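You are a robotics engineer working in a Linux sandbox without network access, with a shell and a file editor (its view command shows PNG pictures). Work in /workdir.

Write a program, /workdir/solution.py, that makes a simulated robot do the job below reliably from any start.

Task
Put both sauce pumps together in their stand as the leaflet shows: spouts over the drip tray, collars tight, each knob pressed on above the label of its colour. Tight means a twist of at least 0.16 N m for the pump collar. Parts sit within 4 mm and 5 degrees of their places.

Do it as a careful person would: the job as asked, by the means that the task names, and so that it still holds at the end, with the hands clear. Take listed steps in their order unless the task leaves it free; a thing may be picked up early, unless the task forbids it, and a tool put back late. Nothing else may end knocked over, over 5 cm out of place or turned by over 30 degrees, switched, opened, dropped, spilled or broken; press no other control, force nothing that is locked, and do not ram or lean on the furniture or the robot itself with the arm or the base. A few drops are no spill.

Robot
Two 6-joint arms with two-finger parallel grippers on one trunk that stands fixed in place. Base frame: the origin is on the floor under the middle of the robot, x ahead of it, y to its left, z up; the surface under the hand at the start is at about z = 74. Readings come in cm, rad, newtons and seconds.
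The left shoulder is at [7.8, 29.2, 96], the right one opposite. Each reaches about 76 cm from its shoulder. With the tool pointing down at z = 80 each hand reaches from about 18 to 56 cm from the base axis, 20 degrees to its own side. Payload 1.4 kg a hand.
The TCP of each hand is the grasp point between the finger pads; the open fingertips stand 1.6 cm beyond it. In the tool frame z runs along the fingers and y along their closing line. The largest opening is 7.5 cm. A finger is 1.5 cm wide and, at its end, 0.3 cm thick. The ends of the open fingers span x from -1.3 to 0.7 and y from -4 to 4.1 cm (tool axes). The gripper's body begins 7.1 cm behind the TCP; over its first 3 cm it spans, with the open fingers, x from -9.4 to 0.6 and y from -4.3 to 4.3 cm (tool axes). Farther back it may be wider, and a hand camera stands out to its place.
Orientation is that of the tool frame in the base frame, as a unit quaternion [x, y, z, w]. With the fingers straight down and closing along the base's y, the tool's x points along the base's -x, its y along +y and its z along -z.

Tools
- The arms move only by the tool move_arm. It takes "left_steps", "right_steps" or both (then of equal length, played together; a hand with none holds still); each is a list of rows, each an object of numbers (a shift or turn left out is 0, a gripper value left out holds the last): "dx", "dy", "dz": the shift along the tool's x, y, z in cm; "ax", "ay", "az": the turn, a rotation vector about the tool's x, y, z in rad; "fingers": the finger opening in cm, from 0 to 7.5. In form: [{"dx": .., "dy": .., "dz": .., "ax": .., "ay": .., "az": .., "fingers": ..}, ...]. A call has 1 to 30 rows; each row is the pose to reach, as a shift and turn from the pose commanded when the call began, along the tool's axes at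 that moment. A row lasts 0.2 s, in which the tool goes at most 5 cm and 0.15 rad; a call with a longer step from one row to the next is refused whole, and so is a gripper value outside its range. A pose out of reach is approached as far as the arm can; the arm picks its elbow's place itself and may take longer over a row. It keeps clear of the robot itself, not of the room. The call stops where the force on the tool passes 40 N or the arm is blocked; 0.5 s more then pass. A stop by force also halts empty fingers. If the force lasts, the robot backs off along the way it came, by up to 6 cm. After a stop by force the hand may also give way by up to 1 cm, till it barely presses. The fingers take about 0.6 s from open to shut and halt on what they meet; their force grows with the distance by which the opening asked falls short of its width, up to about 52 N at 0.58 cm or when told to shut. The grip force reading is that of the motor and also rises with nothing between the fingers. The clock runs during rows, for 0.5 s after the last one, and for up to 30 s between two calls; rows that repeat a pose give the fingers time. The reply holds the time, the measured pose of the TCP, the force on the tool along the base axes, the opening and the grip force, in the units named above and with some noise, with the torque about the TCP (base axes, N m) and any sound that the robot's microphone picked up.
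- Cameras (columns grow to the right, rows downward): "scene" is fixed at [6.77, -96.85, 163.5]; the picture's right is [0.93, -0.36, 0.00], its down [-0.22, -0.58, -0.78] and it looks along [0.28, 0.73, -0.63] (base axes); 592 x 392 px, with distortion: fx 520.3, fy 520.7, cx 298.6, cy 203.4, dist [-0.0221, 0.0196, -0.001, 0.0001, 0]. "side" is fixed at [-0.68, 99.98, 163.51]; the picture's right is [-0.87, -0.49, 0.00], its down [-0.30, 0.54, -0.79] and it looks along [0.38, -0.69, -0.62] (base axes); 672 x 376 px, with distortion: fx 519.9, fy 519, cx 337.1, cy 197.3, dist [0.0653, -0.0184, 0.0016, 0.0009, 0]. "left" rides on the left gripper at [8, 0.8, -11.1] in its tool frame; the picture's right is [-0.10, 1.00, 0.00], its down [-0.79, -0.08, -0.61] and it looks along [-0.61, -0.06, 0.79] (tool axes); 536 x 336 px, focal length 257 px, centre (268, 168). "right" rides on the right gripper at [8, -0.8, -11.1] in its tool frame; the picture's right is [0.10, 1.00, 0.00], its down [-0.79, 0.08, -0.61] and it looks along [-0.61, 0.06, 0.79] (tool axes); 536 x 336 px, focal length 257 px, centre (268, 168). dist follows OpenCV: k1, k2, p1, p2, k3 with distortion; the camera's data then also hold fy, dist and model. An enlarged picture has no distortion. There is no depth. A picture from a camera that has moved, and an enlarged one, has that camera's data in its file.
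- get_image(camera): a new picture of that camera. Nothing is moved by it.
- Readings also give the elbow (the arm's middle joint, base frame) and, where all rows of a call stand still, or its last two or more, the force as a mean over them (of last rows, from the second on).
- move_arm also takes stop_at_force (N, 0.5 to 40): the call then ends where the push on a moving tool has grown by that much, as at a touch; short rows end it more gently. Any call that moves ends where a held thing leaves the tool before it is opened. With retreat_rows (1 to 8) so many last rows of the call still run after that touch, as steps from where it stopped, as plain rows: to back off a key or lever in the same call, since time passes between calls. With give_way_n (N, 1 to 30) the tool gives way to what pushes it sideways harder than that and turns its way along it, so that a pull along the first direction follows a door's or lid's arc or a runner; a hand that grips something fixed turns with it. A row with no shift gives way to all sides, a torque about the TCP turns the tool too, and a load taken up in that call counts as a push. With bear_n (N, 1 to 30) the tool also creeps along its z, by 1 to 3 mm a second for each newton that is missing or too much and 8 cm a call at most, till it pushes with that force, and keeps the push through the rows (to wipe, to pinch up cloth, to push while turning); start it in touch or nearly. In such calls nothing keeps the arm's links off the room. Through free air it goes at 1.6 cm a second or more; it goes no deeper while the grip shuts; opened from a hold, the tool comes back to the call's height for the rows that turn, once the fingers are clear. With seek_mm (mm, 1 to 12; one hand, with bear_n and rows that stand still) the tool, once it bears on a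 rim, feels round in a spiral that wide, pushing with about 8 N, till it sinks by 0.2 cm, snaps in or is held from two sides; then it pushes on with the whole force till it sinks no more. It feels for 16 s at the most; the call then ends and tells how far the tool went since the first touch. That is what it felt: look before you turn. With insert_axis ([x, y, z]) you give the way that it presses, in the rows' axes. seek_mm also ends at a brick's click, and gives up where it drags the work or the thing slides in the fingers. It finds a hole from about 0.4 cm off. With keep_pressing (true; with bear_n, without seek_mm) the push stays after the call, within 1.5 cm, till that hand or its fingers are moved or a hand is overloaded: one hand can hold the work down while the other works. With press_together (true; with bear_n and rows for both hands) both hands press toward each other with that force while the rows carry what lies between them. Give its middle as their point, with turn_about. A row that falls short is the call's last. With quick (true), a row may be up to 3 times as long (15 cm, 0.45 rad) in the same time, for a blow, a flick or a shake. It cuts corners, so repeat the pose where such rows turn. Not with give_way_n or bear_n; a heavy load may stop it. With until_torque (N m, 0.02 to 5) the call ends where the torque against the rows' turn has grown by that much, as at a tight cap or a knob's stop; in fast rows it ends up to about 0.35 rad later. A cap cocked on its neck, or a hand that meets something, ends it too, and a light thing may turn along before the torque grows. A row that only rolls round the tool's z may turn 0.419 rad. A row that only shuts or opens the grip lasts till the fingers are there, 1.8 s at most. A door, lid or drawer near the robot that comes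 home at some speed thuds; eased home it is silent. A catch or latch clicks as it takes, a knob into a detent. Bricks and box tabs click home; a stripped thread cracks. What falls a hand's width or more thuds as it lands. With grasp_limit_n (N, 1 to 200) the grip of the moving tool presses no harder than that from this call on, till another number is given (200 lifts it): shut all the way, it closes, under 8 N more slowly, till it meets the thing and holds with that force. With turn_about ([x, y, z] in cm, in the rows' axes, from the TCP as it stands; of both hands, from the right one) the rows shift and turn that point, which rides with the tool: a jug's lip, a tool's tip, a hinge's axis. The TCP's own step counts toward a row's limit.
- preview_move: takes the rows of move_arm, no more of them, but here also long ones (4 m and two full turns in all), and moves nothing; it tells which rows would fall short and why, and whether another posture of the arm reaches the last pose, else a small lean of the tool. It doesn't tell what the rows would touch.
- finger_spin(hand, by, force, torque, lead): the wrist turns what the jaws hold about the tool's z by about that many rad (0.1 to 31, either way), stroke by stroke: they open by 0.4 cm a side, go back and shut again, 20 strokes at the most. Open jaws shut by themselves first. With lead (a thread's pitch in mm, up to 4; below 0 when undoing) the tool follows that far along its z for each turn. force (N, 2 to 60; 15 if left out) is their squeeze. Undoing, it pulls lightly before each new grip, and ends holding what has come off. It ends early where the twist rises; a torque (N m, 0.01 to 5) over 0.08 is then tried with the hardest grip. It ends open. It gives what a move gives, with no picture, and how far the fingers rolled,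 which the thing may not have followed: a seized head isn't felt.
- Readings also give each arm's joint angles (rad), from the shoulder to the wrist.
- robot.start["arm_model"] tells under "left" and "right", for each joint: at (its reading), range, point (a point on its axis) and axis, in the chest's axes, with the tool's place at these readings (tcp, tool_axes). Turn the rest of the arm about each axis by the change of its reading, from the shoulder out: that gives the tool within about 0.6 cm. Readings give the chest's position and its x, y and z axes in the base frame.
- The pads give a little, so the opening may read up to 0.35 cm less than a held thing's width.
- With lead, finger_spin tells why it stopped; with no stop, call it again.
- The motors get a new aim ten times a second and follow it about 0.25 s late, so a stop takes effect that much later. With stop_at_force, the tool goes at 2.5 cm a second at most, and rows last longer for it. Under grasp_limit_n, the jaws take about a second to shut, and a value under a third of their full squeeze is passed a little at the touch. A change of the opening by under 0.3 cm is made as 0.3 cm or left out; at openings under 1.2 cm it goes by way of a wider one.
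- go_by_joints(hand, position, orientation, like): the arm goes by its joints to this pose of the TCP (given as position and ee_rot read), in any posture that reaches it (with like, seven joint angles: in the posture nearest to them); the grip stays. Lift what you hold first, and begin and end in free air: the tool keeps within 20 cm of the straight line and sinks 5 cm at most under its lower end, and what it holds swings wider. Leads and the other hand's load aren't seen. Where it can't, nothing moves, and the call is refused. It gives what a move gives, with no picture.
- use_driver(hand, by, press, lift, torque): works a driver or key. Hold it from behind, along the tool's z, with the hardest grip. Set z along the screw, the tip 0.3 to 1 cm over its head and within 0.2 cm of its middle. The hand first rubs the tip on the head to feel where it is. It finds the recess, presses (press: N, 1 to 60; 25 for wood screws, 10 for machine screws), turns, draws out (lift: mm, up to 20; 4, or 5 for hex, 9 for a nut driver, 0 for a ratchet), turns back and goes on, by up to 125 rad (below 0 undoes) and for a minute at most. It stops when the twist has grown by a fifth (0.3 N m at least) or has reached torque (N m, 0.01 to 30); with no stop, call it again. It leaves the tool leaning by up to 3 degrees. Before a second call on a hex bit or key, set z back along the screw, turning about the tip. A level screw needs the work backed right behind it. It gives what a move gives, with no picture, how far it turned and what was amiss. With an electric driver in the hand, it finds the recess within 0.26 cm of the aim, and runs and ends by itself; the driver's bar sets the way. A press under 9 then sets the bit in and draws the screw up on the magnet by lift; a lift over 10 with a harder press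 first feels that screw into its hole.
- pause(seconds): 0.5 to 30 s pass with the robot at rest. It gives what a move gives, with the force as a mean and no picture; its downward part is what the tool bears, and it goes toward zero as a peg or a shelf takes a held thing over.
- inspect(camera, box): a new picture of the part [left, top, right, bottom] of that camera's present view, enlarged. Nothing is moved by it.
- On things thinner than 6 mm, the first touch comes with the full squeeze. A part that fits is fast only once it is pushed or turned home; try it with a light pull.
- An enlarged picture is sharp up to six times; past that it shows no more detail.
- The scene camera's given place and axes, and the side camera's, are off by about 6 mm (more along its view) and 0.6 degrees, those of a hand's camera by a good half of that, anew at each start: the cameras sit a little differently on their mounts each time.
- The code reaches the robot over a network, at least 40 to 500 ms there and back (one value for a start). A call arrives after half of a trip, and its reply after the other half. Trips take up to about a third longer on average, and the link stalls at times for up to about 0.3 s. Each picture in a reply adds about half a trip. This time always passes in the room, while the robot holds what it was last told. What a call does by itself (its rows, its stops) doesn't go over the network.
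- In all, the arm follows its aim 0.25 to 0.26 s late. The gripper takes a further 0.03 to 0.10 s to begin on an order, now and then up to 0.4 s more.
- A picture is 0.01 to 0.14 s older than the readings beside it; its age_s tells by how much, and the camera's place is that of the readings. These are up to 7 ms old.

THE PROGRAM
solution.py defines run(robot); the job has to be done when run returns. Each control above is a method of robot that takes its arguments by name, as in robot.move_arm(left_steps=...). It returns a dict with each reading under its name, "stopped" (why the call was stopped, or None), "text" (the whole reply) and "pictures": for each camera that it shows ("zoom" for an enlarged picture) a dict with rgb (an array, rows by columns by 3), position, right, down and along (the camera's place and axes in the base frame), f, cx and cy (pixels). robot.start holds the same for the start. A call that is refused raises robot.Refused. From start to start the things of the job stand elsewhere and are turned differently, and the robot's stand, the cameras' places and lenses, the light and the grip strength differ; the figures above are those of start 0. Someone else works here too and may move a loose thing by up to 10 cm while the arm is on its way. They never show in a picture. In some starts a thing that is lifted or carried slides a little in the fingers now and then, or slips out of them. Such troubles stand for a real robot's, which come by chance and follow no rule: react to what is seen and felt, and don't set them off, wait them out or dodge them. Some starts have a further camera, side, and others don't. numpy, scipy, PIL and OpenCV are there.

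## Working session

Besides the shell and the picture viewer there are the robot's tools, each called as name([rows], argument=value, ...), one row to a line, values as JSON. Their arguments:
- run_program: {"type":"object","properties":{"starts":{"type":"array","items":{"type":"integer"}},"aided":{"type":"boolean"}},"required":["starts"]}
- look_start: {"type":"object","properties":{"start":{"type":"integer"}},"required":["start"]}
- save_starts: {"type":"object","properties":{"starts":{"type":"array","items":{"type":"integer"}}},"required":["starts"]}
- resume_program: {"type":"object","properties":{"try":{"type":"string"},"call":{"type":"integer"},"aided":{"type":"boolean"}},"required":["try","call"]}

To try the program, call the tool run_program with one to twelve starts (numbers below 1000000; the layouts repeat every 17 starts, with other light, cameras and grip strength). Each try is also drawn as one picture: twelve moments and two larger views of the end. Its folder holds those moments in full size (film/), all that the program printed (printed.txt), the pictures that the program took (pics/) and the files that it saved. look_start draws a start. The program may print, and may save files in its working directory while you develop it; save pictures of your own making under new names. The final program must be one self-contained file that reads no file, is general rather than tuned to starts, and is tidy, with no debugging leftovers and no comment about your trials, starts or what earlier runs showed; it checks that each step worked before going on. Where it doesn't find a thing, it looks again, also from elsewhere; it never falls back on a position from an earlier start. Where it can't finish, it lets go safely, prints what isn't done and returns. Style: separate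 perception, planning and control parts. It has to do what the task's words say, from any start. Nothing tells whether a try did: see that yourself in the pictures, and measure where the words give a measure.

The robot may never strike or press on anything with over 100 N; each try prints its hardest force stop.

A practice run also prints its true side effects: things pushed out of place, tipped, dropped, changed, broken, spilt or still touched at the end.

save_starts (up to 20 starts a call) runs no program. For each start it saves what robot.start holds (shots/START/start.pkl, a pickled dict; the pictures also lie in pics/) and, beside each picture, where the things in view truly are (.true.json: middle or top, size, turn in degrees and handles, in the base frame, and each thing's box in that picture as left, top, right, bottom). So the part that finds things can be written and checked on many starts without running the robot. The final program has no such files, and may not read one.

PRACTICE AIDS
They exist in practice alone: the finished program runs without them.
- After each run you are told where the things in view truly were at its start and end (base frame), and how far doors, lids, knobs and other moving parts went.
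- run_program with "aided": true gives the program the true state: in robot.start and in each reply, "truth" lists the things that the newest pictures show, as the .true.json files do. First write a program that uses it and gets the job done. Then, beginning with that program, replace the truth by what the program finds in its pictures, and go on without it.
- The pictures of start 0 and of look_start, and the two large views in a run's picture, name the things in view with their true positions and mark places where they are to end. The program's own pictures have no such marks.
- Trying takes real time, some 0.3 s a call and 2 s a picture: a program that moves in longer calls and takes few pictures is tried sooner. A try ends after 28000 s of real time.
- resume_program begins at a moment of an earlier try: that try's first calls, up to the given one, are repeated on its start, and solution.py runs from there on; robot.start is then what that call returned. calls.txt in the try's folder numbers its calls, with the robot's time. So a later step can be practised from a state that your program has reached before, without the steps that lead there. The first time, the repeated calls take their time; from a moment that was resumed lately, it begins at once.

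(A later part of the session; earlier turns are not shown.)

```bash
cd /workdir; ls; wc -l src/*.py dev/*.py; ls runs | tail -12
```

```text
dev
pics
runs
shots
solution.py
src
start0
   168 src/a_geometry.py
   202 src/b_shapes.py
   109 src/c_parts.py
   145 src/d_vision.py
   237 src/e_belief.py
   218 src/f_world.py
   258 src/g_search.py
   357 src/h_planning.py
   157 src/i_control.py
   430 src/j_skills.py
   165 src/k_job.py
   110 dev/aid.py
    31 dev/armerr.py
     7 dev/b3.py
    57 dev/bundle.py
    55 dev/bundle2.py
    69 dev/dbg.py
    53 dev/ex.py
    21 dev/fing.py
    33 dev/fing2.py
    51 dev/fit1.py
    13 dev/hyper.py
    45 dev/hyper2.py
    14 dev/idv.py
    16 dev/lidfit.py
    12 dev/lidpics.py
    10 dev/lidv.py
    53 dev/models.py
    36 dev/models2.py
    13 dev/mont.py
    28 dev/ortho.py
    29 dev/screw1.py
    15 dev/t1.py
    40 dev/t2.py
    31 dev/t3.py
    16 dev/t4.py
    21 dev/t_kin.py
    26 dev/t_scan.py
    11 dev/viz.py
  3362 total
025_start23
025_start26
025_start27
025_start30
026_start17
026_start18
026_start20
026_start27
027_start34
027_start35
027_start37
027_start39
```

```bash
cd /workdir; cat src/a_geometry.py src/b_shapes.py src/c_parts.py
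```

```text
import functools
import math

import cv2
import numpy as np
from scipy.optimize import least_squares
from scipy.spatial.transform import Rotation


# ---------------------------------------------------------------- geometry (cm, rad)

UP = np.array([0.0, 0.0, 1.0])


def unit(v):
    v = np.asarray(v, float)
    return v / np.maximum(np.linalg.norm(v, axis=-1, keepdims=True), 1e-12)


def wrap(angle, period=2 * math.pi):
    return (angle + period / 2) % period - period / 2


def rot(vector):
    return cv2.Rodrigues(np.asarray(vector, float))[0]


def rotvec(matrix):
    return Rotation.from_matrix(matrix[:3, :3]).as_rotvec()


def pose(position=(0, 0, 0), rotation=None):
    T = np.eye(4)
    T[:3, 3] = position
    if rotation is not None:
        T[:3, :3] = rotation
    return T


def flat_pose(x, y, z, yaw=0.0):
    return pose((x, y, z), rot((0, 0, yaw)))


def inverse(T):
    return pose(-T[:3, :3].T @ T[:3, 3], T[:3, :3].T)


def apply(T, points):
    return np.asarray(points, float) @ T[:3, :3].T + T[:3, 3]


def shifted(T, shift):
    return pose(T[:3, 3] + shift, T[:3, :3])


def yaw_of(T):
    return math.atan2(T[1, 0] - T[0, 1], T[0, 0] + T[1, 1])


def tilt_of(T):
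    return math.acos(min(1.0, max(-1.0, T[2, 2])))


def blend(A, B, s):
    turn = rotvec(B[:3, :3] @ A[:3, :3].T)
    return pose(A[:3, 3] + s * (B[:3, 3] - A[:3, 3]), rot(s * turn) @ A[:3, :3])


def gap(A, B):
    """Distance and angle between two poses."""
    return (float(np.linalg.norm(A[:3, 3] - B[:3, 3])),
            float(np.linalg.norm(rotvec(A[:3, :3].T @ B[:3, :3]))))


def tool_rotation(heading, pitch):
    """Jaws level, fingers leaning from straight down by pitch towards heading."""
    c, s = math.cos(pitch), math.sin(pitch)
    return rot((0, 0, heading)) @ np.array([[-c, 0, s], [0, 1, 0], [-s, 0, -c]])


class Kinematics:
    """Forward and inverse kinematics of one arm, from the robot's own arm model."""

    MOVING = [0, 1, 3, 4, 5, 6]

    def __init__(self, model, chest_position, chest_axes):
        chest = pose(chest_position, np.array(chest_axes, float).T)
        pick = lambda key: np.array(model[key], float)[self.MOVING]
        self.at, self.range = pick("at"), pick("range")
        self.points = apply(chest, pick("point"))
        self.axes = unit(pick("axis") @ chest[:3, :3].T)
        u, _, vt = np.linalg.svd(np.array(model["tool_axes"], float).T)
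        self.tool = chest @ pose(model["tcp"], u @ vt)
        self.base = self.points[0]
        p, a = self.points, self.axes
        along = np.linalg.lstsq(np.stack([a[4], -a[5]], 1), p[5] - p[4], rcond=None)[0]
        self.wrist = p[4] + along[0] * a[4]
        self.wrist_in_tool = apply(inverse(self.tool), self.wrist)
        radial = np.cross(a[1], UP)
        self.heading = math.atan2(radial[1], radial[0])
        plane = lambda v: complex(v @ radial, v[2])
        self.shoulder = plane(p[1] - p[0])
        self.upper, self.fore = plane(p[2] - p[1]), plane(p[3] - p[2])
        self.stub, self.swing = plane(self.wrist - p[3]), plane(a[4])
        self.stretched = self.at[2] - np.angle(self.upper / self.fore)

    def frames(self, q):
        """How each link has moved from the model's posture."""
        T, out = np.eye(4), []
        for point, axis, angle in zip(self.points, self.axes, np.asarray(q) - self.at):
            R = rot(axis * angle)
            T = T @ pose(point - R @ point, R)
            out.append(T)
        return out

    def forward(self, q):
        return self.frames(q)[-1] @ self.tool

    def joints_in_space(self, q):
        frames = self.frames(q)
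        points = np.array([apply(F, p) for F, p in zip(frames, self.points)])
        axes = np.array([F[:3, :3] @ a for F, a in zip(frames, self.axes)])
        return points, axes, frames[-1] @ self.tool

    def jacobian(self, q):
        points, axes, T = self.joints_in_space(q)
        return np.vstack([np.cross(axes, T[:3, 3] - points).T, axes.T])

    def load(self, q):
        """The torque (N m) that the arm's own weight roughly puts on each joint."""
        p, axes, T = self.joints_in_space(q)
        centres = np.array([(p[1] + 3 * p[2]) / 4, (p[2] + 2 * p[3]) / 3, p[4], apply(T, (-4.4, 0, -11))])
        weights = np.array([10.0, 9.0, 4.0, 9.0]) * (np.arange(6)[:, None] <= np.array([1, 2, 3, 5]))
        lever = weights @ centres - weights.sum(1)[:, None] * p
        return (lever[:, 0] * axes[:, 1] - lever[:, 1] * axes[:, 0]) / 100

    def inverse(self, T):
        """Joint angles (elbow up) for a tool pose, or None beyond the arm's length; ranges are not checked."""
        a = self.axes
        wrist = apply(T, self.wrist_in_tool) - self.base
        heading = math.atan2(wrist[1], wrist[0])
        R = rot((0, 0, self.heading - heading)) @ T[:3, :3] @ self.tool[:3, :3].T
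        radial = np.cross(a[1], UP)
        roll_axis = R @ a[5]
        side = np.sign(np.cross(a[1], a[5]) @ a[4])
        swing = unit(np.cross(a[1], roll_axis)) * side
        lean = np.angle(complex(swing @ radial, swing[2]) / self.swing)
        goal = complex(math.hypot(wrist[0], wrist[1]), wrist[2]) - self.shoulder - self.stub * np.exp(1j * lean)
        l1, l2, d = abs(self.upper), abs(self.fore), abs(goal)
        if not abs(l1 - l2) < d < l1 + l2:
            return None
        upper = np.angle(goal) + math.acos((l1 * l1 + d * d - l2 * l2) / (2 * l1 * d))
        fore = np.angle(goal - l1 * np.exp(1j * upper))
        turns = -np.array([upper - np.angle(self.upper), fore - np.angle(self.fore), lean])
        R = rot(-a[1] * turns[2]) @ R
        about = lambda axis, u, v: math.atan2(np.cross(u, v) @ axis, u @ v - (u @ axis) * (v @ axis))
        q5 = about(a[4], a[5], R @ a[5])
        q6 = about(a[5], a[4], rot(-a[4] * q5) @ R @ a[4])
        change = [(heading - self.heading) * np.sign(a[0, 2]), turns[0], turns[1] - turns[0],
                  turns[2] - turns[1], q5, q6]
        middle = self.range.mean(1)
        return middle + wrap(self.at + change - middle)

    def margin(self, q):
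        """The smallest distance of a joint from the end of its range."""
        if q is None:
            return -1.0
        return float(np.minimum(q - self.range[:, 0], self.range[:, 1] - q).min())
from a_geometry import *  # build:drop

# ---------------------------------------------------------------- shapes of the things

FACETS = np.array([(math.cos(a), math.sin(a)) for a in np.arange(16) * math.pi / 8])


def disc(radius, x=0.0, y=0.0):
    """A cross-section is (x, y, half length, half width, corner radius)."""
    return np.array([x, y, radius, radius, radius])


def rect(x0, x1, y0, y1, corner=0.0):
    return np.array([(x0 + x1) / 2, (y0 + y1) / 2, (x1 - x0) / 2, (y1 - y0) / 2, corner])


def centred(length, width, corner=0.0):
    return np.array([0.0, 0.0, length / 2, width / 2, corner])


def section_distance(section, xy):
    q = np.abs(xy - section[..., :2]) - section[..., 2:4] + section[..., 4:5]
    outside = np.maximum(q, 0)
    return np.hypot(outside[..., 0], outside[..., 1]) + np.minimum(q.max(-1), 0) - section[..., 4]


def section_lines(section, z):
    """The outline of a cross-section as runs of (points, tangents)."""
    x, y, a, b, r = section
    runs = []
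    for k, (sx, sy) in enumerate(((1, 1), (-1, 1), (-1, -1), (1, -1))):
        corner = np.array([x + sx * (a - r), y + sy * (b - r), z])
        if r > 0.2:
            n = 10 if a - r < 0.01 else 3
            angle = (k + (np.arange(n) + 0.5) / n) * math.pi / 2
            out = np.stack([np.cos(angle), np.sin(angle), 0 * angle], 1)
            runs.append((corner + r * out, np.cross(UP, out)))
        out = np.array([-math.sin(k * math.pi / 2), math.cos(k * math.pi / 2), 0])
        along = np.cross(UP, out)
        length = 2 * ((b if k % 2 else a) - r)
        if length > 0.8:
            runs.append(straight_line(corner + r * out, corner + r * out + length * along))
    return runs


def section_ring(section, spacing):
    """Points round a cross-section."""
    x, y, a, b, r = section
    angle = np.linspace(0, math.pi / 2, 2 + int(1.6 * r / spacing))
    along, across = np.arange(0, a - r, spacing), np.arange(0, b - r, spacing)
    quarter = np.vstack([np.column_stack([a - r + r * np.cos(angle), b - r + r * np.sin(angle)])[:None if r else 1],
                         np.column_stack([along, b + 0 * along]), np.column_stack([a + 0 * across, across])])
    return np.vstack([quarter * signs for signs in ((1, 1), (-1, 1), (-1, -1), (1, -1))]) + [x, y]


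def straight_line(start, end):
    n = int(min(24, 4 + np.linalg.norm(end - start) / 0.47))
    s = (np.arange(n)[:, None] + 0.5) / n
    return start + s * (end - start), np.tile(unit(end - start), (n, 1))


class Solid:
    """The body between two cross-sections, with an optional straight hole.

    lines names the edges that show: b and t the lower and upper outline, B and T those of the hole,
    s the sides.
    """

    def __init__(self, low, z0, z1, high=None, hole=None, lines="bts", frame=None):
        self.low, self.high = low, low if high is None else high
        self.z0, self.z1, self.hole, self.lines = z0, z1, hole, lines
        self.frame = np.eye(4) if frame is None else frame
        self.into = inverse(self.frame)
        support = lambda s: FACETS @ s[:2] + np.abs(FACETS) @ (s[2:4] - s[4]) + s[4]
        slope = (support(self.high) - support(self.low)) / (z1 - z0)
        self.normals = np.vstack([np.column_stack([FACETS, -slope]), [UP, -UP]])
        skin = 0.03 + 0.025 * self.low[4]
        self.offsets = np.concatenate([support(self.low) - slope * z0 - skin, [z1 - 0.02, -z0 - 0.02]])
        middle = (self.low[:2] + self.high[:2]) / 2
        self.middle = apply(self.frame, [*middle, (z0 + z1) / 2])
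        reach = max(np.linalg.norm(np.abs(s[:2] - middle) + s[2:4]) for s in (self.low, self.high))
        self.radius = math.hypot(reach, (z1 - z0) / 2)

    def placed(self, runs):
        return [(apply(self.frame, p), t @ self.frame[:3, :3].T) for p, t in runs]

    def corners(self, section, z):
        return [np.array([section[0] + sx * (section[2] - section[4]), section[1] + sy * (section[3] - section[4]), z])
                for sx, sy in ((1, 1), (-1, 1), (-1, -1), (1, -1))]

    def creases(self):
        runs = []
        for flag, section, z in (("b", self.low, self.z0), ("t", self.high, self.z1),
                                 ("B", self.hole, self.z0), ("T", self.hole, self.z1)):
            if flag in self.lines:
                runs += section_lines(section, z)
        if "s" in self.lines and self.low[4] == 0:
            runs += map(straight_line, self.corners(self.low, self.z0), self.corners(self.high, self.z1))
        return self.placed(runs)

    def limbs(self, eye):
        """Where the round sides turn away from the eye."""
        if "s" not in self.lines or self.low[4] == 0:
            return []
        eye = apply(self.into, eye)
        r0, r1 = self.low[4], self.high[4]
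        at_eye = r0 + (r1 - r0) * (eye[2] - self.z0) / (self.z1 - self.z0)
        is_round = self.low[2] - r0 < 0.01
        runs = []
        for low, high in list(zip(self.corners(self.low, self.z0), self.corners(self.high, self.z1)))[:1 if is_round else 4]:
            toward = eye[:2] - low[:2]
            if abs(at_eye) >= 0.9 * np.linalg.norm(toward):
                continue
            for side in (-1, 1):
                angle = math.atan2(toward[1], toward[0]) + side * math.acos(at_eye / np.linalg.norm(toward))
                out = np.array([math.cos(angle), math.sin(angle), 0])
                if is_round or np.all(out[:2] * (low[:2] - self.low[:2]) >= 0):
                    runs.append(straight_line(low + r0 * out, high + r1 * out))
        return self.placed(runs)

    def blocks(self, eye, points):
        """Which of the points this solid hides from the eye."""
        eye, rays = apply(self.into, eye), (points - eye) @ self.frame[:3, :3]
        room, speed = self.offsets - self.normals @ eye, rays @ self.normals.T
        t = room / np.where(np.abs(speed) < 1e-9, 1e-9, speed)
        enter = np.where(speed <= -1e-9, t, 0).max(1)
        leave = np.where(speed > -1e-9, t, 1).min(1)
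        hit = np.maximum(enter, 0) < np.minimum(leave, 1)
        if self.hole is not None:
            inside = lambda s: section_distance(self.hole, eye[:2] + s[:, None] * rays[:, :2]) < 0.04
            hit &= ~(inside(np.maximum(enter, 0)) & inside(np.minimum(leave, 1)))
        return hit

    def distance(self, points):
        p = apply(self.into, points)
        s = np.clip((p[:, 2:] - self.z0) / (self.z1 - self.z0), 0, 1)
        flat = section_distance(self.low + s * (self.high - self.low), p[:, :2])
        if self.hole is not None:
            flat = np.maximum(flat, -section_distance(self.hole, p[:, :2]))
        tall = np.maximum(self.z0 - p[:, 2], p[:, 2] - self.z1)
        return np.hypot(np.maximum(flat, 0), np.maximum(tall, 0)) + np.minimum(np.maximum(flat, tall), 0)

    def surface(self, spacing):
        """Points all over the outside."""
        layers = []
        for s in np.linspace(0, 1, 2 + int((self.z1 - self.z0) / spacing)):
            layers.append((section_ring(self.low + s * (self.high - self.low), spacing), self.z0 + s * (self.z1 - self.z0)))
        for section, z in ((self.low, self.z0), (self.high, self.z1)):
            axes = (np.arange(c - half + spacing / 2, c + half, spacing) for c, half in zip(section[:2], section[2:4]))
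            face = np.stack(np.meshgrid(*axes), -1).reshape(-1, 2)
            face = face[section_distance(section, face) < 0]
            if self.hole is not None:
                face = np.vstack([face[section_distance(self.hole, face) > 0], section_ring(self.hole, spacing)])
            layers.append((face, z))
        return apply(self.frame, np.vstack([np.column_stack([xy, np.full(len(xy), z)]) for xy, z in layers]))


def rod(start, end, radius, lines="s"):
    start, end = np.array(start, float), np.array(end, float)
    axis = unit(end - start)
    turn = unit(np.cross(UP, axis) + [1e-9, 0, 0]) * math.acos(np.clip(axis[2], -1, 1))
    return Solid(disc(radius), 0, np.linalg.norm(end - start), lines=lines, frame=pose(start, rot(turn)))


class Shape:
    """Solids in a thing's own frame: the origin in the middle of its foot, z up."""

    def __init__(self, solids, marks=(), period=2 * math.pi):
        self.solids, self.period, self.clouds = solids, period, {}
        self.creases = [run for solid in solids for run in solid.creases()] + list(marks)
        middles = np.array([s.middle for s in solids])
        self.middles, self.radii = middles, np.array([s.radius for s in solids])
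        self.middle = (middles.max(0) + middles.min(0)) / 2
        self.radius = float((np.linalg.norm(middles - self.middle, axis=1) + self.radii).max())

    def outline(self, eye):
        """Points, tangents, run numbers and spacing of the edges, hidden ones included."""
        runs = self.creases + [run for solid in self.solids for run in solid.limbs(eye)]
        number = np.repeat(np.arange(len(runs)), [len(p) for p, _ in runs])
        points = np.vstack([p for p, _ in runs])
        first = np.searchsorted(number, np.arange(len(runs)))
        spacing = np.linalg.norm(points[first + 1] - points[first], axis=1)
        return points, np.vstack([t for _, t in runs]), number, spacing[number]

    def hides(self, eye, points):
        hidden = np.zeros(len(points), bool)
        rays = unit(points - eye)
        toward = self.middles - eye
        near = (toward ** 2).sum(1) - (rays @ toward.T) ** 2 < self.radii ** 2
        for solid, candidates in zip(self.solids, near.T):
            index = np.flatnonzero(candidates & ~hidden)
            if len(index):
                hidden[index] = solid.blocks(eye, points[index])
        return hidden

    def distance(self, points):
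        return np.min([solid.distance(points) for solid in self.solids], axis=0)

    def surface(self, spacing):
        if spacing not in self.clouds:
            self.clouds[spacing] = np.vstack([solid.surface(spacing) for solid in self.solids])
        return self.clouds[spacing]
from b_shapes import *  # build:drop

# ---------------------------------------------------------------- the pump set and the hand, as models

TABLE = 74.0
BAY_Y, LEDGE_X, STAND_FLOOR, STAND_FRONT = 5.3, -9.02, 0.42, -6.15
STAND_PLAN = rect(-12.32, 6.15, -10.43, 10.43)
NECK_X, NECK_TOP = 1.2, 2.71
LABEL_Z = (3.0, 5.18)
RACK_HOLES, RACK_FLOOR = (-8.25, -2.75, 2.75, 8.25), 0.4


def polyline(*points):
    points = np.array(points, float)
    return [straight_line(a, b) for a, b in zip(points, points[1:])]


def stand_shape():
    x, y, top, rim, low, high = -STAND_FRONT, 10.43, 5.58, 1.16, *LABEL_Z
    marks = section_lines(centred(2 * x, 2 * y), top)
    marks += polyline((-x, y, rim), (-12.32, y, rim), (-12.32, -y, rim), (-x, -y, rim))
    marks += polyline((-x, 9.75, rim), (-11.88, 9.75, rim), (-11.88, -9.75, rim), (-x, -9.75, rim))
    marks += polyline((-x, -9.75, STAND_FLOOR), (-x, 9.75, STAND_FLOOR))
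    solids = [Solid(rect(-12.32, x, -y, y), 0, STAND_FLOOR, lines=""),
              Solid(rect(-12.32, -x, -y, y), STAND_FLOOR, rim, hole=rect(-11.88, -x, -9.75, 9.75), lines="")]
    for side in (1, -1):
        near, far = side * (BAY_Y - 4), side * (BAY_Y + 4)
        marks += polyline(*[(-x - 0.02, *p) for p in ((near, low), (far, low), (far, high), (near, high), (near, low))])
        marks += polyline((-x, side * y, rim), (-x, side * y, top)) + polyline((x, side * y, rim), (x, side * y, top))
        bay = rect(-5.67, 5.67, side * BAY_Y - 4.67, side * BAY_Y + 4.67)
        solids.append(Solid(rect(-x, x, *sorted((0, side * y))), STAND_FLOOR, top, hole=bay, lines="T"))
    return Shape(solids, marks)


def lid_shape():
    spout = [(-3.4, 0, 1.09), (-3.4, 0, 4.1), (-4.2, 0, 4.78), (-7.9, 0, 5.05), (-8.77, 0, 4.1), (-8.89, 0, 3.31)]
    return Shape([Solid(centred(11.38, 9.38), 0.73, 1.09, hole=disc(1.35, NECK_X), lines="bt"),
                  Solid(centred(10.2, 8.2), 0, 0.73, hole=centred(9.6, 7.6), lines=""),
                  Solid(disc(1.77, NECK_X), 1.09, NECK_TOP, hole=disc(1.35, NECK_X), lines="btsT")]
                 + [rod(a, b, 0.49, "" if k % 2 else "s") for k, (a, b) in enumerate(zip(spout, spout[1:]))])


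def tray_shape():
    ribs = [Solid(rect(-2.38, 2.38, 2.5 * k - 0.19, 2.5 * k + 0.19), 0.2, 1.48, lines="t") for k in range(-3, 4)]
    return Shape([Solid(centred(5.24, 18.92, 0.6), 0.2, 1.78, hole=centred(4.76, 18.44, 0.35), lines="btsT"),
                  Solid(centred(4.9, 18.6, 0.6), 0, 0.2, lines="")] + ribs, period=math.pi)


def rack_shape():
    cells = [Solid(rect(-2.39, 2.39, y - 2.75, y + 2.75), 0, 3.39, hole=disc(1.41 if k % 2 else 1.07, 0, y), lines="T")
             for k, y in enumerate(RACK_HOLES)]
    return Shape(cells, Solid(centred(4.78, 22), 0, 3.39).creases())


SHAPES = {
    "stand": stand_shape(),
    "rack": rack_shape(),
    "tray": tray_shape(),
    "lid": lid_shape(),
    "jar": Shape([Solid(centred(10.48, 8.52, 0.55), 0.2, 7.98, centred(11, 9, 0.76), centred(10.44, 8.44, 0.55), "btsT"),
                  Solid(centred(10.2, 8.2, 0.55), 0, 0.3, lines="")], period=math.pi),
    "barrel": Shape([Solid(disc(1.0), 0, 0.4, disc(1.3), lines=""),
                     Solid(disc(1.3), 0.4, 8.78, hole=disc(0.97), lines="bs"),
                     Solid(disc(1.69), 8.78, 9.94, hole=disc(0.97), lines="bsT"),
                     Solid(disc(1.69), 9.94, 10.13, disc(1.61), disc(1.19), "tT")], period=0),
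    "plunger": Shape([Solid(disc(0.94), 0, 3.41),
                      Solid(disc(0.51), 3.41, 13.28, lines="ts"),
                      Solid(disc(0.51), 13.28, 13.4, disc(0.38), lines="")], period=0),
    "collar": Shape([Solid(disc(2.3), 0.05, 2.33, hole=disc(1.85), lines="bs"),
                     Solid(disc(2.3), 2.33, 2.77, disc(2.1), disc(0.58), "btT")], period=0),
    "knob": Shape([Solid(disc(1.11), 0, 1.6, lines="bs"),
                   Solid(disc(1.9), 1.6, 2.61),
                   Solid(disc(1.9), 2.61, 3.01, disc(1.5), lines="ts")], period=0),
}


def finger_solids(opening, grown=0.0):
    solids = []
    for side in (1, -1):
        across = lambda inner, outer: sorted((side * (opening / 2 + inner - grown), side * (opening / 2 + outer + grown)))
        tip, knee, root = rect(-0.9, 0.45, *across(0, 0.21)), rect(-3.07, 0.6, *across(0, 0.63)), rect(-6, 0.6, *across(0.25, 2.3))
        for section in (tip, knee, root):
            section[2] += grown
        solids += [Solid(knee, -1.43, 1.6 + grown, tip, lines=""), Solid(root, -5.3, -1.43, knee, lines=""),
                   Solid(rect(-9.4, 0.6 + grown, *across(0.25, 2.4)), -7.2, -5.3, root, lines="")]
    return solids


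def finger_edges(opening):
    """The fingers' silhouette as their own camera sees it when they are wide open."""
    marks = []
    for side in (1, -1):
        at = lambda x, y, z: (x, side * (opening / 2 + y), z)
        marks += polyline(at(0.45, 0.21, 1.5), at(0.6, 0.626, -1.435), at(0.6, 2.063, -4.77))
        marks += polyline(at(0.4, 0, 1.6), at(-0.906, 0, 1.6), at(-3.07, 0, -1.435), at(-5.9, 0.236, -4.77))
    return Shape([PALM], marks)


PALM = Solid(rect(-9.4, 0.7, -4.8, 4.8), -10.5, -7.0, lines="")
MOTOR = Solid(disc(3.8, -4.4), -19.5, -10.5, lines="")
LENS = np.array([8.0, 0.0, -11.1])


def hand_shape(opening, side, grown=0.0):
    """Fingers, body and camera in the tool frame; side is 1 for the left hand and -1 for the right."""
    lens = LENS + [0, 0.8 * side, 0]
    camera = [rod(lens + [1.4, 0, -1.8], lens + [-0.2, 0, 0.3], 1.5, ""), rod((-1, 0, -12.3), lens + [0, 0, -1], 0.6, "")]
    return Shape(finger_solids(opening, grown) + [PALM, MOTOR] + ([] if grown else camera))
```

```bash
cd /workdir; cat src/d_vision.py src/e_belief.py
```

```text
from b_shapes import *  # build:drop

# ---------------------------------------------------------------- perception: pictures and edges

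DIRECTIONS = 8


class Picture:
    """An undistorted picture with its lens, and the edges in it."""

    def __init__(self, data):
        self.rgb = np.asarray(data["rgb"])
        self.f = float(data["f"])
        self.centre = np.array([data["cx"] - 0.5, data["cy"] - 0.5])
        self.size = np.array(self.rgb.shape[1::-1])
        u, _, vt = np.linalg.svd(np.column_stack([data["right"], data["down"], data["along"]]))
        self.stated = pose(data["position"], u @ vt)
        self.smooth = cv2.GaussianBlur(self.rgb.astype(np.float32), (0, 0), 0.8)
        dx, dy = (cv2.Sobel(self.smooth, cv2.CV_32F, *order, scale=1 / 8) for order in ((1, 0), (0, 1)))
        self.tensor = [(a * b).mean(2) for a, b in ((dx, dx), (dx, dy), (dy, dy))]
        self.grain = 0.6 + 1.5 * float(np.sqrt(np.percentile((self.tensor[0] + self.tensor[2])[::3, ::3], 30)))
        self.maps = {}

    def pixels(self, local):
        return self.centre + self.f * local[..., :2] / np.maximum(local[..., 2:], 1e-3)

    def inside(self, pixels, border=2):
        return np.all((pixels > border) & (pixels < self.size - 1 - border), axis=-1)

    def strength(self, slope):
        """Edge slope on a scale from 0 to 1, so that faint edges count nearly as much as strong ones."""
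        return slope ** 2 / (slope ** 2 + (2 * self.grain) ** 2)

    def edge_map(self, spread):
        """For each direction, how much each pixel lies on an edge across it, less what is usual nearby."""
        if spread not in self.maps:
            if 0 not in self.maps:
                self.maps[0] = self.thin_edges()
            layers = self.maps[0]
            if spread:
                near = cv2.getStructuringElement(cv2.MORPH_ELLIPSE, (2 * spread - 1,) * 2)
                layers = [cv2.GaussianBlur(cv2.dilate(layer, near), (0, 0), 0.7 * spread) for layer in layers]
                layers = [layer - 0.7 * cv2.blur(layer, (8 * spread + 13,) * 2) for layer in layers]
            self.maps[spread] = np.array(layers)
        return self.maps[spread]

    def thin_edges(self):
        xx, xy, yy = self.tensor
        angle = 0.5 * np.arctan2(2 * xy, xx - yy)
        slope = np.sqrt(np.hypot(xx - yy, 2 * xy))
        u, v = np.meshgrid(*(np.arange(n, dtype=np.float32) for n in self.size))
        du, dv = np.cos(angle), np.sin(angle)
        crest = slope >= np.maximum(*(cv2.remap(slope, u + s * du, v + s * dv, cv2.INTER_LINEAR) for s in (-1, 1)))
        value = cv2.dilate(crest.astype(np.float32), np.ones((2, 2), np.uint8)) * self.strength(slope)
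        return np.array([value * np.clip(3 * np.cos(2 * angle - 2 * k * math.pi / DIRECTIONS) - 1.8, 0, 1)
                         for k in range(DIRECTIONS)], np.float32)

    def edge_score(self, pixels, normals, spread):
        """The edge map's value at these pixels; 0 outside the picture."""
        direction = np.rint(np.arctan2(normals[..., 1], normals[..., 0]) * DIRECTIONS / math.pi).astype(int) % DIRECTIONS
        u, v = (np.rint(pixels[..., k]).astype(int) for k in (0, 1))
        ok = (u >= 0) & (u < self.size[0]) & (v >= 0) & (v < self.size[1])
        return self.edge_map(spread)[direction, v * ok, u * ok] * ok

    def nearest_edges(self, pixels, normals, room, reach):
        """How far along each normal, within its room, the likeliest edge lies, and how strong it is."""
        steps = np.arange(-math.ceil(2 * reach) - 2, math.ceil(2 * reach) + 2.1, 0.5)
        along = np.stack([-normals[:, 1], normals[:, 0]], 1)
        profile = 0
        for side in (-1.2, 0, 1.2):
            at = ((pixels + side * along)[:, None] + steps[:, None] * normals[:, None]).astype(np.float32)
            profile = profile + cv2.remap(self.smooth, at[..., 0], at[..., 1], cv2.INTER_LINEAR,
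                                          borderMode=cv2.BORDER_REPLICATE) / 3
        slope = np.sqrt(((profile[:, 3:] - profile[:, :-3]) ** 2).mean(2)) / 1.5
        before, here, after = slope[:, :-2], slope[:, 1:-1], slope[:, 2:]
        offset = (steps[1:-4] + 0.75) + 0.25 * (after - before) / np.maximum(2 * here - before - after, 1e-6)
        allowed = (offset > -room[:, :1]) & (offset < room[:, 1:])
        strength = self.strength(here) * ((here >= before) & (here > after) & allowed)
        best = np.argmax(strength * here ** 0.25 * np.exp(-0.5 * np.minimum((offset / reach) ** 2, 50)), axis=1)
        rows = np.arange(len(best))
        strength = strength[rows, best]
        return np.where(strength > 0, offset[rows, best], 0), strength


class Outline:
    """The edges of one thing that a camera can see."""

    def __init__(self, picture, camera, shape, place, blockers=(), spacing=3.0):
        self.picture = picture
        eye = apply(inverse(place), camera[:3, 3])
        self.points, self.tangents, self.runs, self.spacing = shape.outline(eye)
        self.project(inverse(camera) @ place)
        self.all_runs = len(self.points)
        self.index = np.arange(len(self.points))
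        self.keep(picture.inside(self.pixels) & (self.local[:, 2] > 2) & (self.length > 0.15))
        cells = np.column_stack([self.runs, np.floor(self.pixels / spacing)]).astype(np.int64) @ [1 << 24, 1 << 12, 1]
        self.keep(np.sort(np.unique(cells, return_index=True)[1]))
        self.keep(~shape.hides(eye, self.points))
        self.unblocked = len(self.points)
        for other, where in blockers:
            if len(self.points):
                into = inverse(where)
                self.keep(~other.hides(apply(into, camera[:3, 3]), apply(into @ place, self.points)))
        self.gaps = self.gaps_to_neighbours(spacing)

    def gaps_to_neighbours(self, least):
        """Pixels to the next edge that runs alongside, against and with each normal."""
        (u, v), (nu, nv) = self.pixels.T.astype(np.float32), self.normals.T.astype(np.float32)
        du, dv = u - u[:, None], v - v[:, None]
        parallel = nu * nu[:, None] + nv * nv[:, None]
        alongside = (np.abs(parallel) > 0.8) & (self.runs != self.runs[:, None])
        parallel = np.where(alongside, parallel, 1)
        across = (du * nu + dv * nv) / parallel
        span = np.maximum(least, 0.6 * self.spacing * self.length * self.picture.f / self.local[:, 2])
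        alongside &= np.abs((dv * nu[:, None] - du * nv[:, None]) / parallel) < span
        alongside &= np.abs(across) > 0.4
        return np.column_stack([np.where(alongside & (s * across > 0), s * across, 99).min(1, initial=99) for s in (-1, 1)])

    def match(self, reach):
        """Offsets to the picture's edges, their strength, and the doubt from edges too close to tell apart."""
        offset, strength = self.picture.nearest_edges(self.pixels, self.normals, np.maximum(0.55 * self.gaps, 1.0), reach)
        crowding = self.gaps.min(1)
        return offset, strength, np.where(crowding < 4, 0.5 * np.minimum(crowding, 4.5 - crowding), 0)

    def __len__(self):
        return len(self.points)

    def keep(self, which):
        for name in ("points", "tangents", "runs", "spacing", "local", "pixels", "normals", "length", "index"):
            setattr(self, name, getattr(self, name)[which])

    def project(self, into_camera):
        self.local = apply(into_camera, self.points)
        self.pixels = self.picture.pixels(self.local)
        t = self.tangents @ into_camera[:3, :3].T
        along = t[:, :2] - self.local[:, :2] * t[:, 2:] / np.maximum(self.local[:, 2:], 1e-3)
        self.length = np.hypot(along[:, 0], along[:, 1])
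        self.normals = np.stack([-along[:, 1], along[:, 0]], 1) / np.maximum(self.length, 1e-9)[:, None]

    def motion(self, camera):
        """Pixels moved (points, 2, 6) per twist of the thing, given about the base frame's origin."""
        x, y, z = self.local.T
        lens = np.stack([np.stack([1 / z, 0 * z, -x / z ** 2], 1), np.stack([0 * z, 1 / z, -y / z ** 2], 1)], 1)
        shift = self.picture.f * lens @ camera[:3, :3].T
        return np.concatenate([shift, np.cross(apply(camera, self.local)[:, None], shift)], 2)
from d_vision import *  # build:drop

# ---------------------------------------------------------------- perception: the joint estimate


def twist_about(origin, axes=np.eye(3)):
    """From a shift and a turn about origin (along axes) to a twist about the base frame's origin."""
    lever = np.cross(origin, axes.T).T
    return np.block([[axes, lever], [np.zeros((3, 3)), axes]])


def nudged(T, change):
    return pose(T[:3, 3] + change[:3], rot(change[3:]) @ T[:3, :3])


class Belief:
    """One Gaussian over all that is uncertain: things, cameras and the arms' hidden errors.

    A member has a value and a method nudge(change); its error has a slot in the covariance.
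    """

    def __init__(self):
        self.slots, self.cov = {}, np.zeros((0, 0))
        self.random = np.random.default_rng(0)

    def add(self, member, sigmas):
        n, m = len(self.cov), len(sigmas)
        self.slots[member] = slice(n, n + m)
        self.cov = np.pad(self.cov, (0, m))
        self.loosen(member, sigmas)

    def drop(self, member):
        slot = self.slots.pop(member)
        size = slot.stop - slot.start
        self.cov = np.delete(np.delete(self.cov, slot, 0), slot, 1)
        self.slots = {m: s if s.start < slot.start else slice(s.start - size, s.stop - size) for m, s in self.slots.items()}

    def loosen(self, member, sigmas):
        slot = self.slots[member]
        self.cov[slot, slot] += np.diag(np.square(sigmas))

    def redefine(self, member, matrix, sigmas):
        """The member's error becomes matrix times the present errors, plus fresh noise."""
        slot = self.slots[member]
        rows = matrix @ self.cov
        self.cov[slot, :], self.cov[:, slot] = rows, rows.T
        self.cov[slot, slot] = rows @ matrix.T
        self.loosen(member, sigmas)

    def forget(self, member, sigmas):
        self.redefine(member, np.zeros((len(sigmas), len(self.cov))), sigmas)

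    def spread_over(self, member, block):
        matrix = np.zeros((len(block), len(self.cov)))
        matrix[:, self.slots[member]] = block
        return matrix

    def save(self):
        return {member: member.value.copy() for member in self.slots}, self.cov.copy()

    def restore(self, saved, change=None):
        values, cov = saved
        self.cov = cov.copy()
        for member, slot in self.slots.items():
            member.value = values[member].copy()
            if change is not None and change[slot].any():
                member.nudge(change[slot])

    def measure(self, matrix, residual, sigmas):
        """Take in that matrix times the errors was found to be residual."""
        gain = np.linalg.solve(matrix @ self.cov @ matrix.T + np.diag(np.square(sigmas)), matrix @ self.cov).T
        self.restore(self.save(), gain @ residual)
        self.cov -= gain @ matrix @ self.cov
        self.cov = (self.cov + self.cov.T) / 2


class Placed:
    """Something with an uncertain pose, in the base frame or in that of a carrier."""

    def __init__(self, belief, T, sigmas, carrier=None):
        self.belief, self.value, self.carrier = belief, T.copy(), carrier
        belief.add(self, sigmas)

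    @property
    def T(self):
        return self.value if self.carrier is None else self.carrier.T @ self.value

    @property
    def position(self):
        return self.T[:3, 3]

    def nudge(self, change):
        self.value = nudged(self.value, change)

    def twist(self):
        """How the errors in the belief move it."""
        if self.carrier is None:
            return self.belief.spread_over(self, twist_about(self.position))
        return self.carrier.twist() + self.belief.spread_over(self, twist_about(self.position, self.carrier.T[:3, :3]))

    def jolt(self, frame, sigmas):
        """It may have shifted along, and turned about, the axes of frame."""
        slot, axes = self.belief.slots[self], np.eye(3) if self.carrier is None else self.carrier.T[:3, :3]
        root = np.linalg.solve(twist_about(self.position, axes), twist_about(frame[:3, 3], frame[:3, :3])) * sigmas
        self.belief.cov[slot, slot] += root @ root.T

    def motion_in(self, other, frame):
        """How the errors move it against another member (None: the room), along and about the axes of frame."""
        twist = self.twist() if other is None else self.twist() - other.twist()
        return np.linalg.solve(twist_about(frame[:3, 3], frame[:3, :3]), twist)

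    def doubt(self, other, frame):
        motion = self.motion_in(other, frame)
        return np.sqrt(np.maximum(((motion @ self.belief.cov) * motion).sum(1), 0))

    def hand_to(self, carrier, sigmas):
        """Let it ride with another carrier (None: the room) from where it is now."""
        T, twist = self.T, self.twist()
        frame = np.eye(4) if carrier is None else carrier.T
        if carrier is not None:
            twist = twist - carrier.twist()
        self.value, self.carrier = inverse(frame) @ T, carrier
        self.belief.redefine(self, np.linalg.solve(twist_about(T[:3, 3], frame[:3, :3]), twist), sigmas)


class Alignment:
    """Fits the belief to the edges that one picture shows of some things."""

    MODEL_ERROR = 0.025
    SPREADS = (16, 8, 4, 2, 1)

    def __init__(self, belief, picture, camera, things, blockers):
        self.belief, self.picture, self.camera, self.blockers = belief, picture, camera, blockers
        self.things = list(things)
        self.prior = belief.save()
        self.change = np.zeros(len(belief.cov))
        self.trace()
        self.support, self.surprise, self.score = {}, 0.0, 0.0

    def trace(self):
        around = [(b, b.shape, b.T) for b in self.blockers]
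        traced = {t: Outline(self.picture, self.camera.T, t.shape, t.T, [(s, T) for b, s, T in around if b is not t])
                  for t in self.things}
        self.outlines = {t: outline for t, outline in traced.items() if len(outline) >= 6}

    def move_to(self, change):
        self.change = change
        self.belief.restore(self.prior, change)
        into = inverse(self.camera.T)
        for thing, outline in self.outlines.items():
            outline.project(into @ thing.T)

    def gather(self, name):
        return np.concatenate([getattr(outline, name) for outline in self.outlines.values()])

    def twists(self):
        own = self.camera.twist()
        return [thing.twist() - own for thing in self.outlines]

    def search(self, widest):
        """Try many poses within the prior, from coarse to fine, and move to the best."""
        values, vectors = np.linalg.eigh(self.prior[1])
        root = vectors[:, values > 1e-12] * np.sqrt(values[values > 1e-12])
        camera = self.camera.T
        motion = np.concatenate([o.motion(camera) @ (twist @ root) for o, twist in zip(self.outlines.values(), self.twists())])
        chosen = np.sort(self.belief.random.permutation(len(motion))[:220])
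        motion, pixels, normals = motion[chosen], self.gather("pixels")[chosen], self.gather("normals")[chosen]
        _, sizes, modes = np.linalg.svd(motion.reshape(-1, root.shape[1]) / math.sqrt(len(motion)), full_matrices=False)
        count = min(8, int((sizes > 0.7).sum()))
        if count == 0:
            return 0.0
        sizes, modes = sizes[:count], modes[:count]
        motion = (motion @ modes.T).reshape(-1, count).T.astype(np.float32)
        here = modes @ np.linalg.lstsq(root, self.change, rcond=None)[0]
        weight = 40 * min(1.0, len(pixels) / 120) ** 0.5
        best, width = np.zeros((1, count)), np.minimum(1.5, widest / sizes)
        for spread in [s for s in self.SPREADS if s <= max(1, min(widest, sizes[0]) / 2)] + [1]:
            tries = best[self.belief.random.integers(len(best), size=900)]
            tries = np.vstack([best, tries + width * self.belief.random.normal(size=tries.shape)])
            moved = pixels + (tries.astype(np.float32) @ motion).reshape(len(tries), -1, 2)
            score = weight * self.picture.edge_score(moved, normals, spread).mean(1) - 0.25 * ((tries + here) ** 2).sum(1)
            best = self.distinct(tries[np.argsort(-score)[:80]], sizes / spread)
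            width = np.minimum(0.7, 0.6 * spread / sizes)
        self.move_to(self.change + root @ modes.T @ best[0])
        return float(np.linalg.norm(best[0] * sizes))

    @staticmethod
    def distinct(ranked, scale, most=6):
        kept = [ranked[0]]
        for candidate in ranked[1:]:
            if len(kept) < most and np.linalg.norm((np.array(kept) - candidate) * scale, axis=1).min() > 1.0:
                kept.append(candidate)
        return np.array(kept)

    def step(self, reach):
        """One robust Gauss-Newton step towards the nearest edges."""
        n = len(self.change)
        information, pull, camera = np.zeros((n, n)), np.zeros(n), self.camera.T
        for (thing, outline), twist in zip(self.outlines.items(), self.twists()):
            offset, strength, doubt = outline.match(reach)
            scale = self.picture.f / outline.local[:, 2]
            tolerance = np.maximum(0.7 * reach, 1.5 * self.MODEL_ERROR * scale)
            trust = strength / (1 + (offset / tolerance) ** 2) ** 2
            company = np.bincount(outline.runs, trust)[outline.runs]
            weight = trust / (0.3 + company * (0.04 + doubt ** 2 + (self.MODEL_ERROR * scale) ** 2))
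            rows = np.einsum("ni,nij->nj", outline.normals, outline.motion(camera))
            information += twist.T @ ((rows.T * weight) @ rows) @ twist
            pull += twist.T @ (rows.T @ (weight * offset))
            self.support[thing] = float(np.mean(strength * (np.abs(offset) < np.maximum(1.2, 0.05 * scale))))
        cov = self.prior[1]
        blend_in = np.linalg.inv(np.eye(n) + information @ cov)
        dual = blend_in @ (pull + information @ self.change)
        self.move_to(cov @ dual)
        self.surprise = math.sqrt(max(0.0, dual @ self.change))
        self.posterior = (cov @ blend_in + blend_in.T @ cov) / 2

    def run(self, widest=200.0):
        for _ in range(2):
            if not self.outlines:
                return self
            moved = self.search(widest)
            if moved > 3:
                self.trace()
            if moved < 10:
                break
            widest = 0.25 * moved + 2
        for reach in (3.0, 2.0, 1.5, 1.2, 1.2) if self.outlines else ():
            self.step(reach)
        if self.outlines:
            self.score = float(np.average([self.support[t] for t in self.outlines], weights=[len(o) for o in self.outlines.values()]))
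        return self

    def accept(self):
        self.belief.cov = self.posterior

    def reject(self):
        self.belief.restore(self.prior)
```

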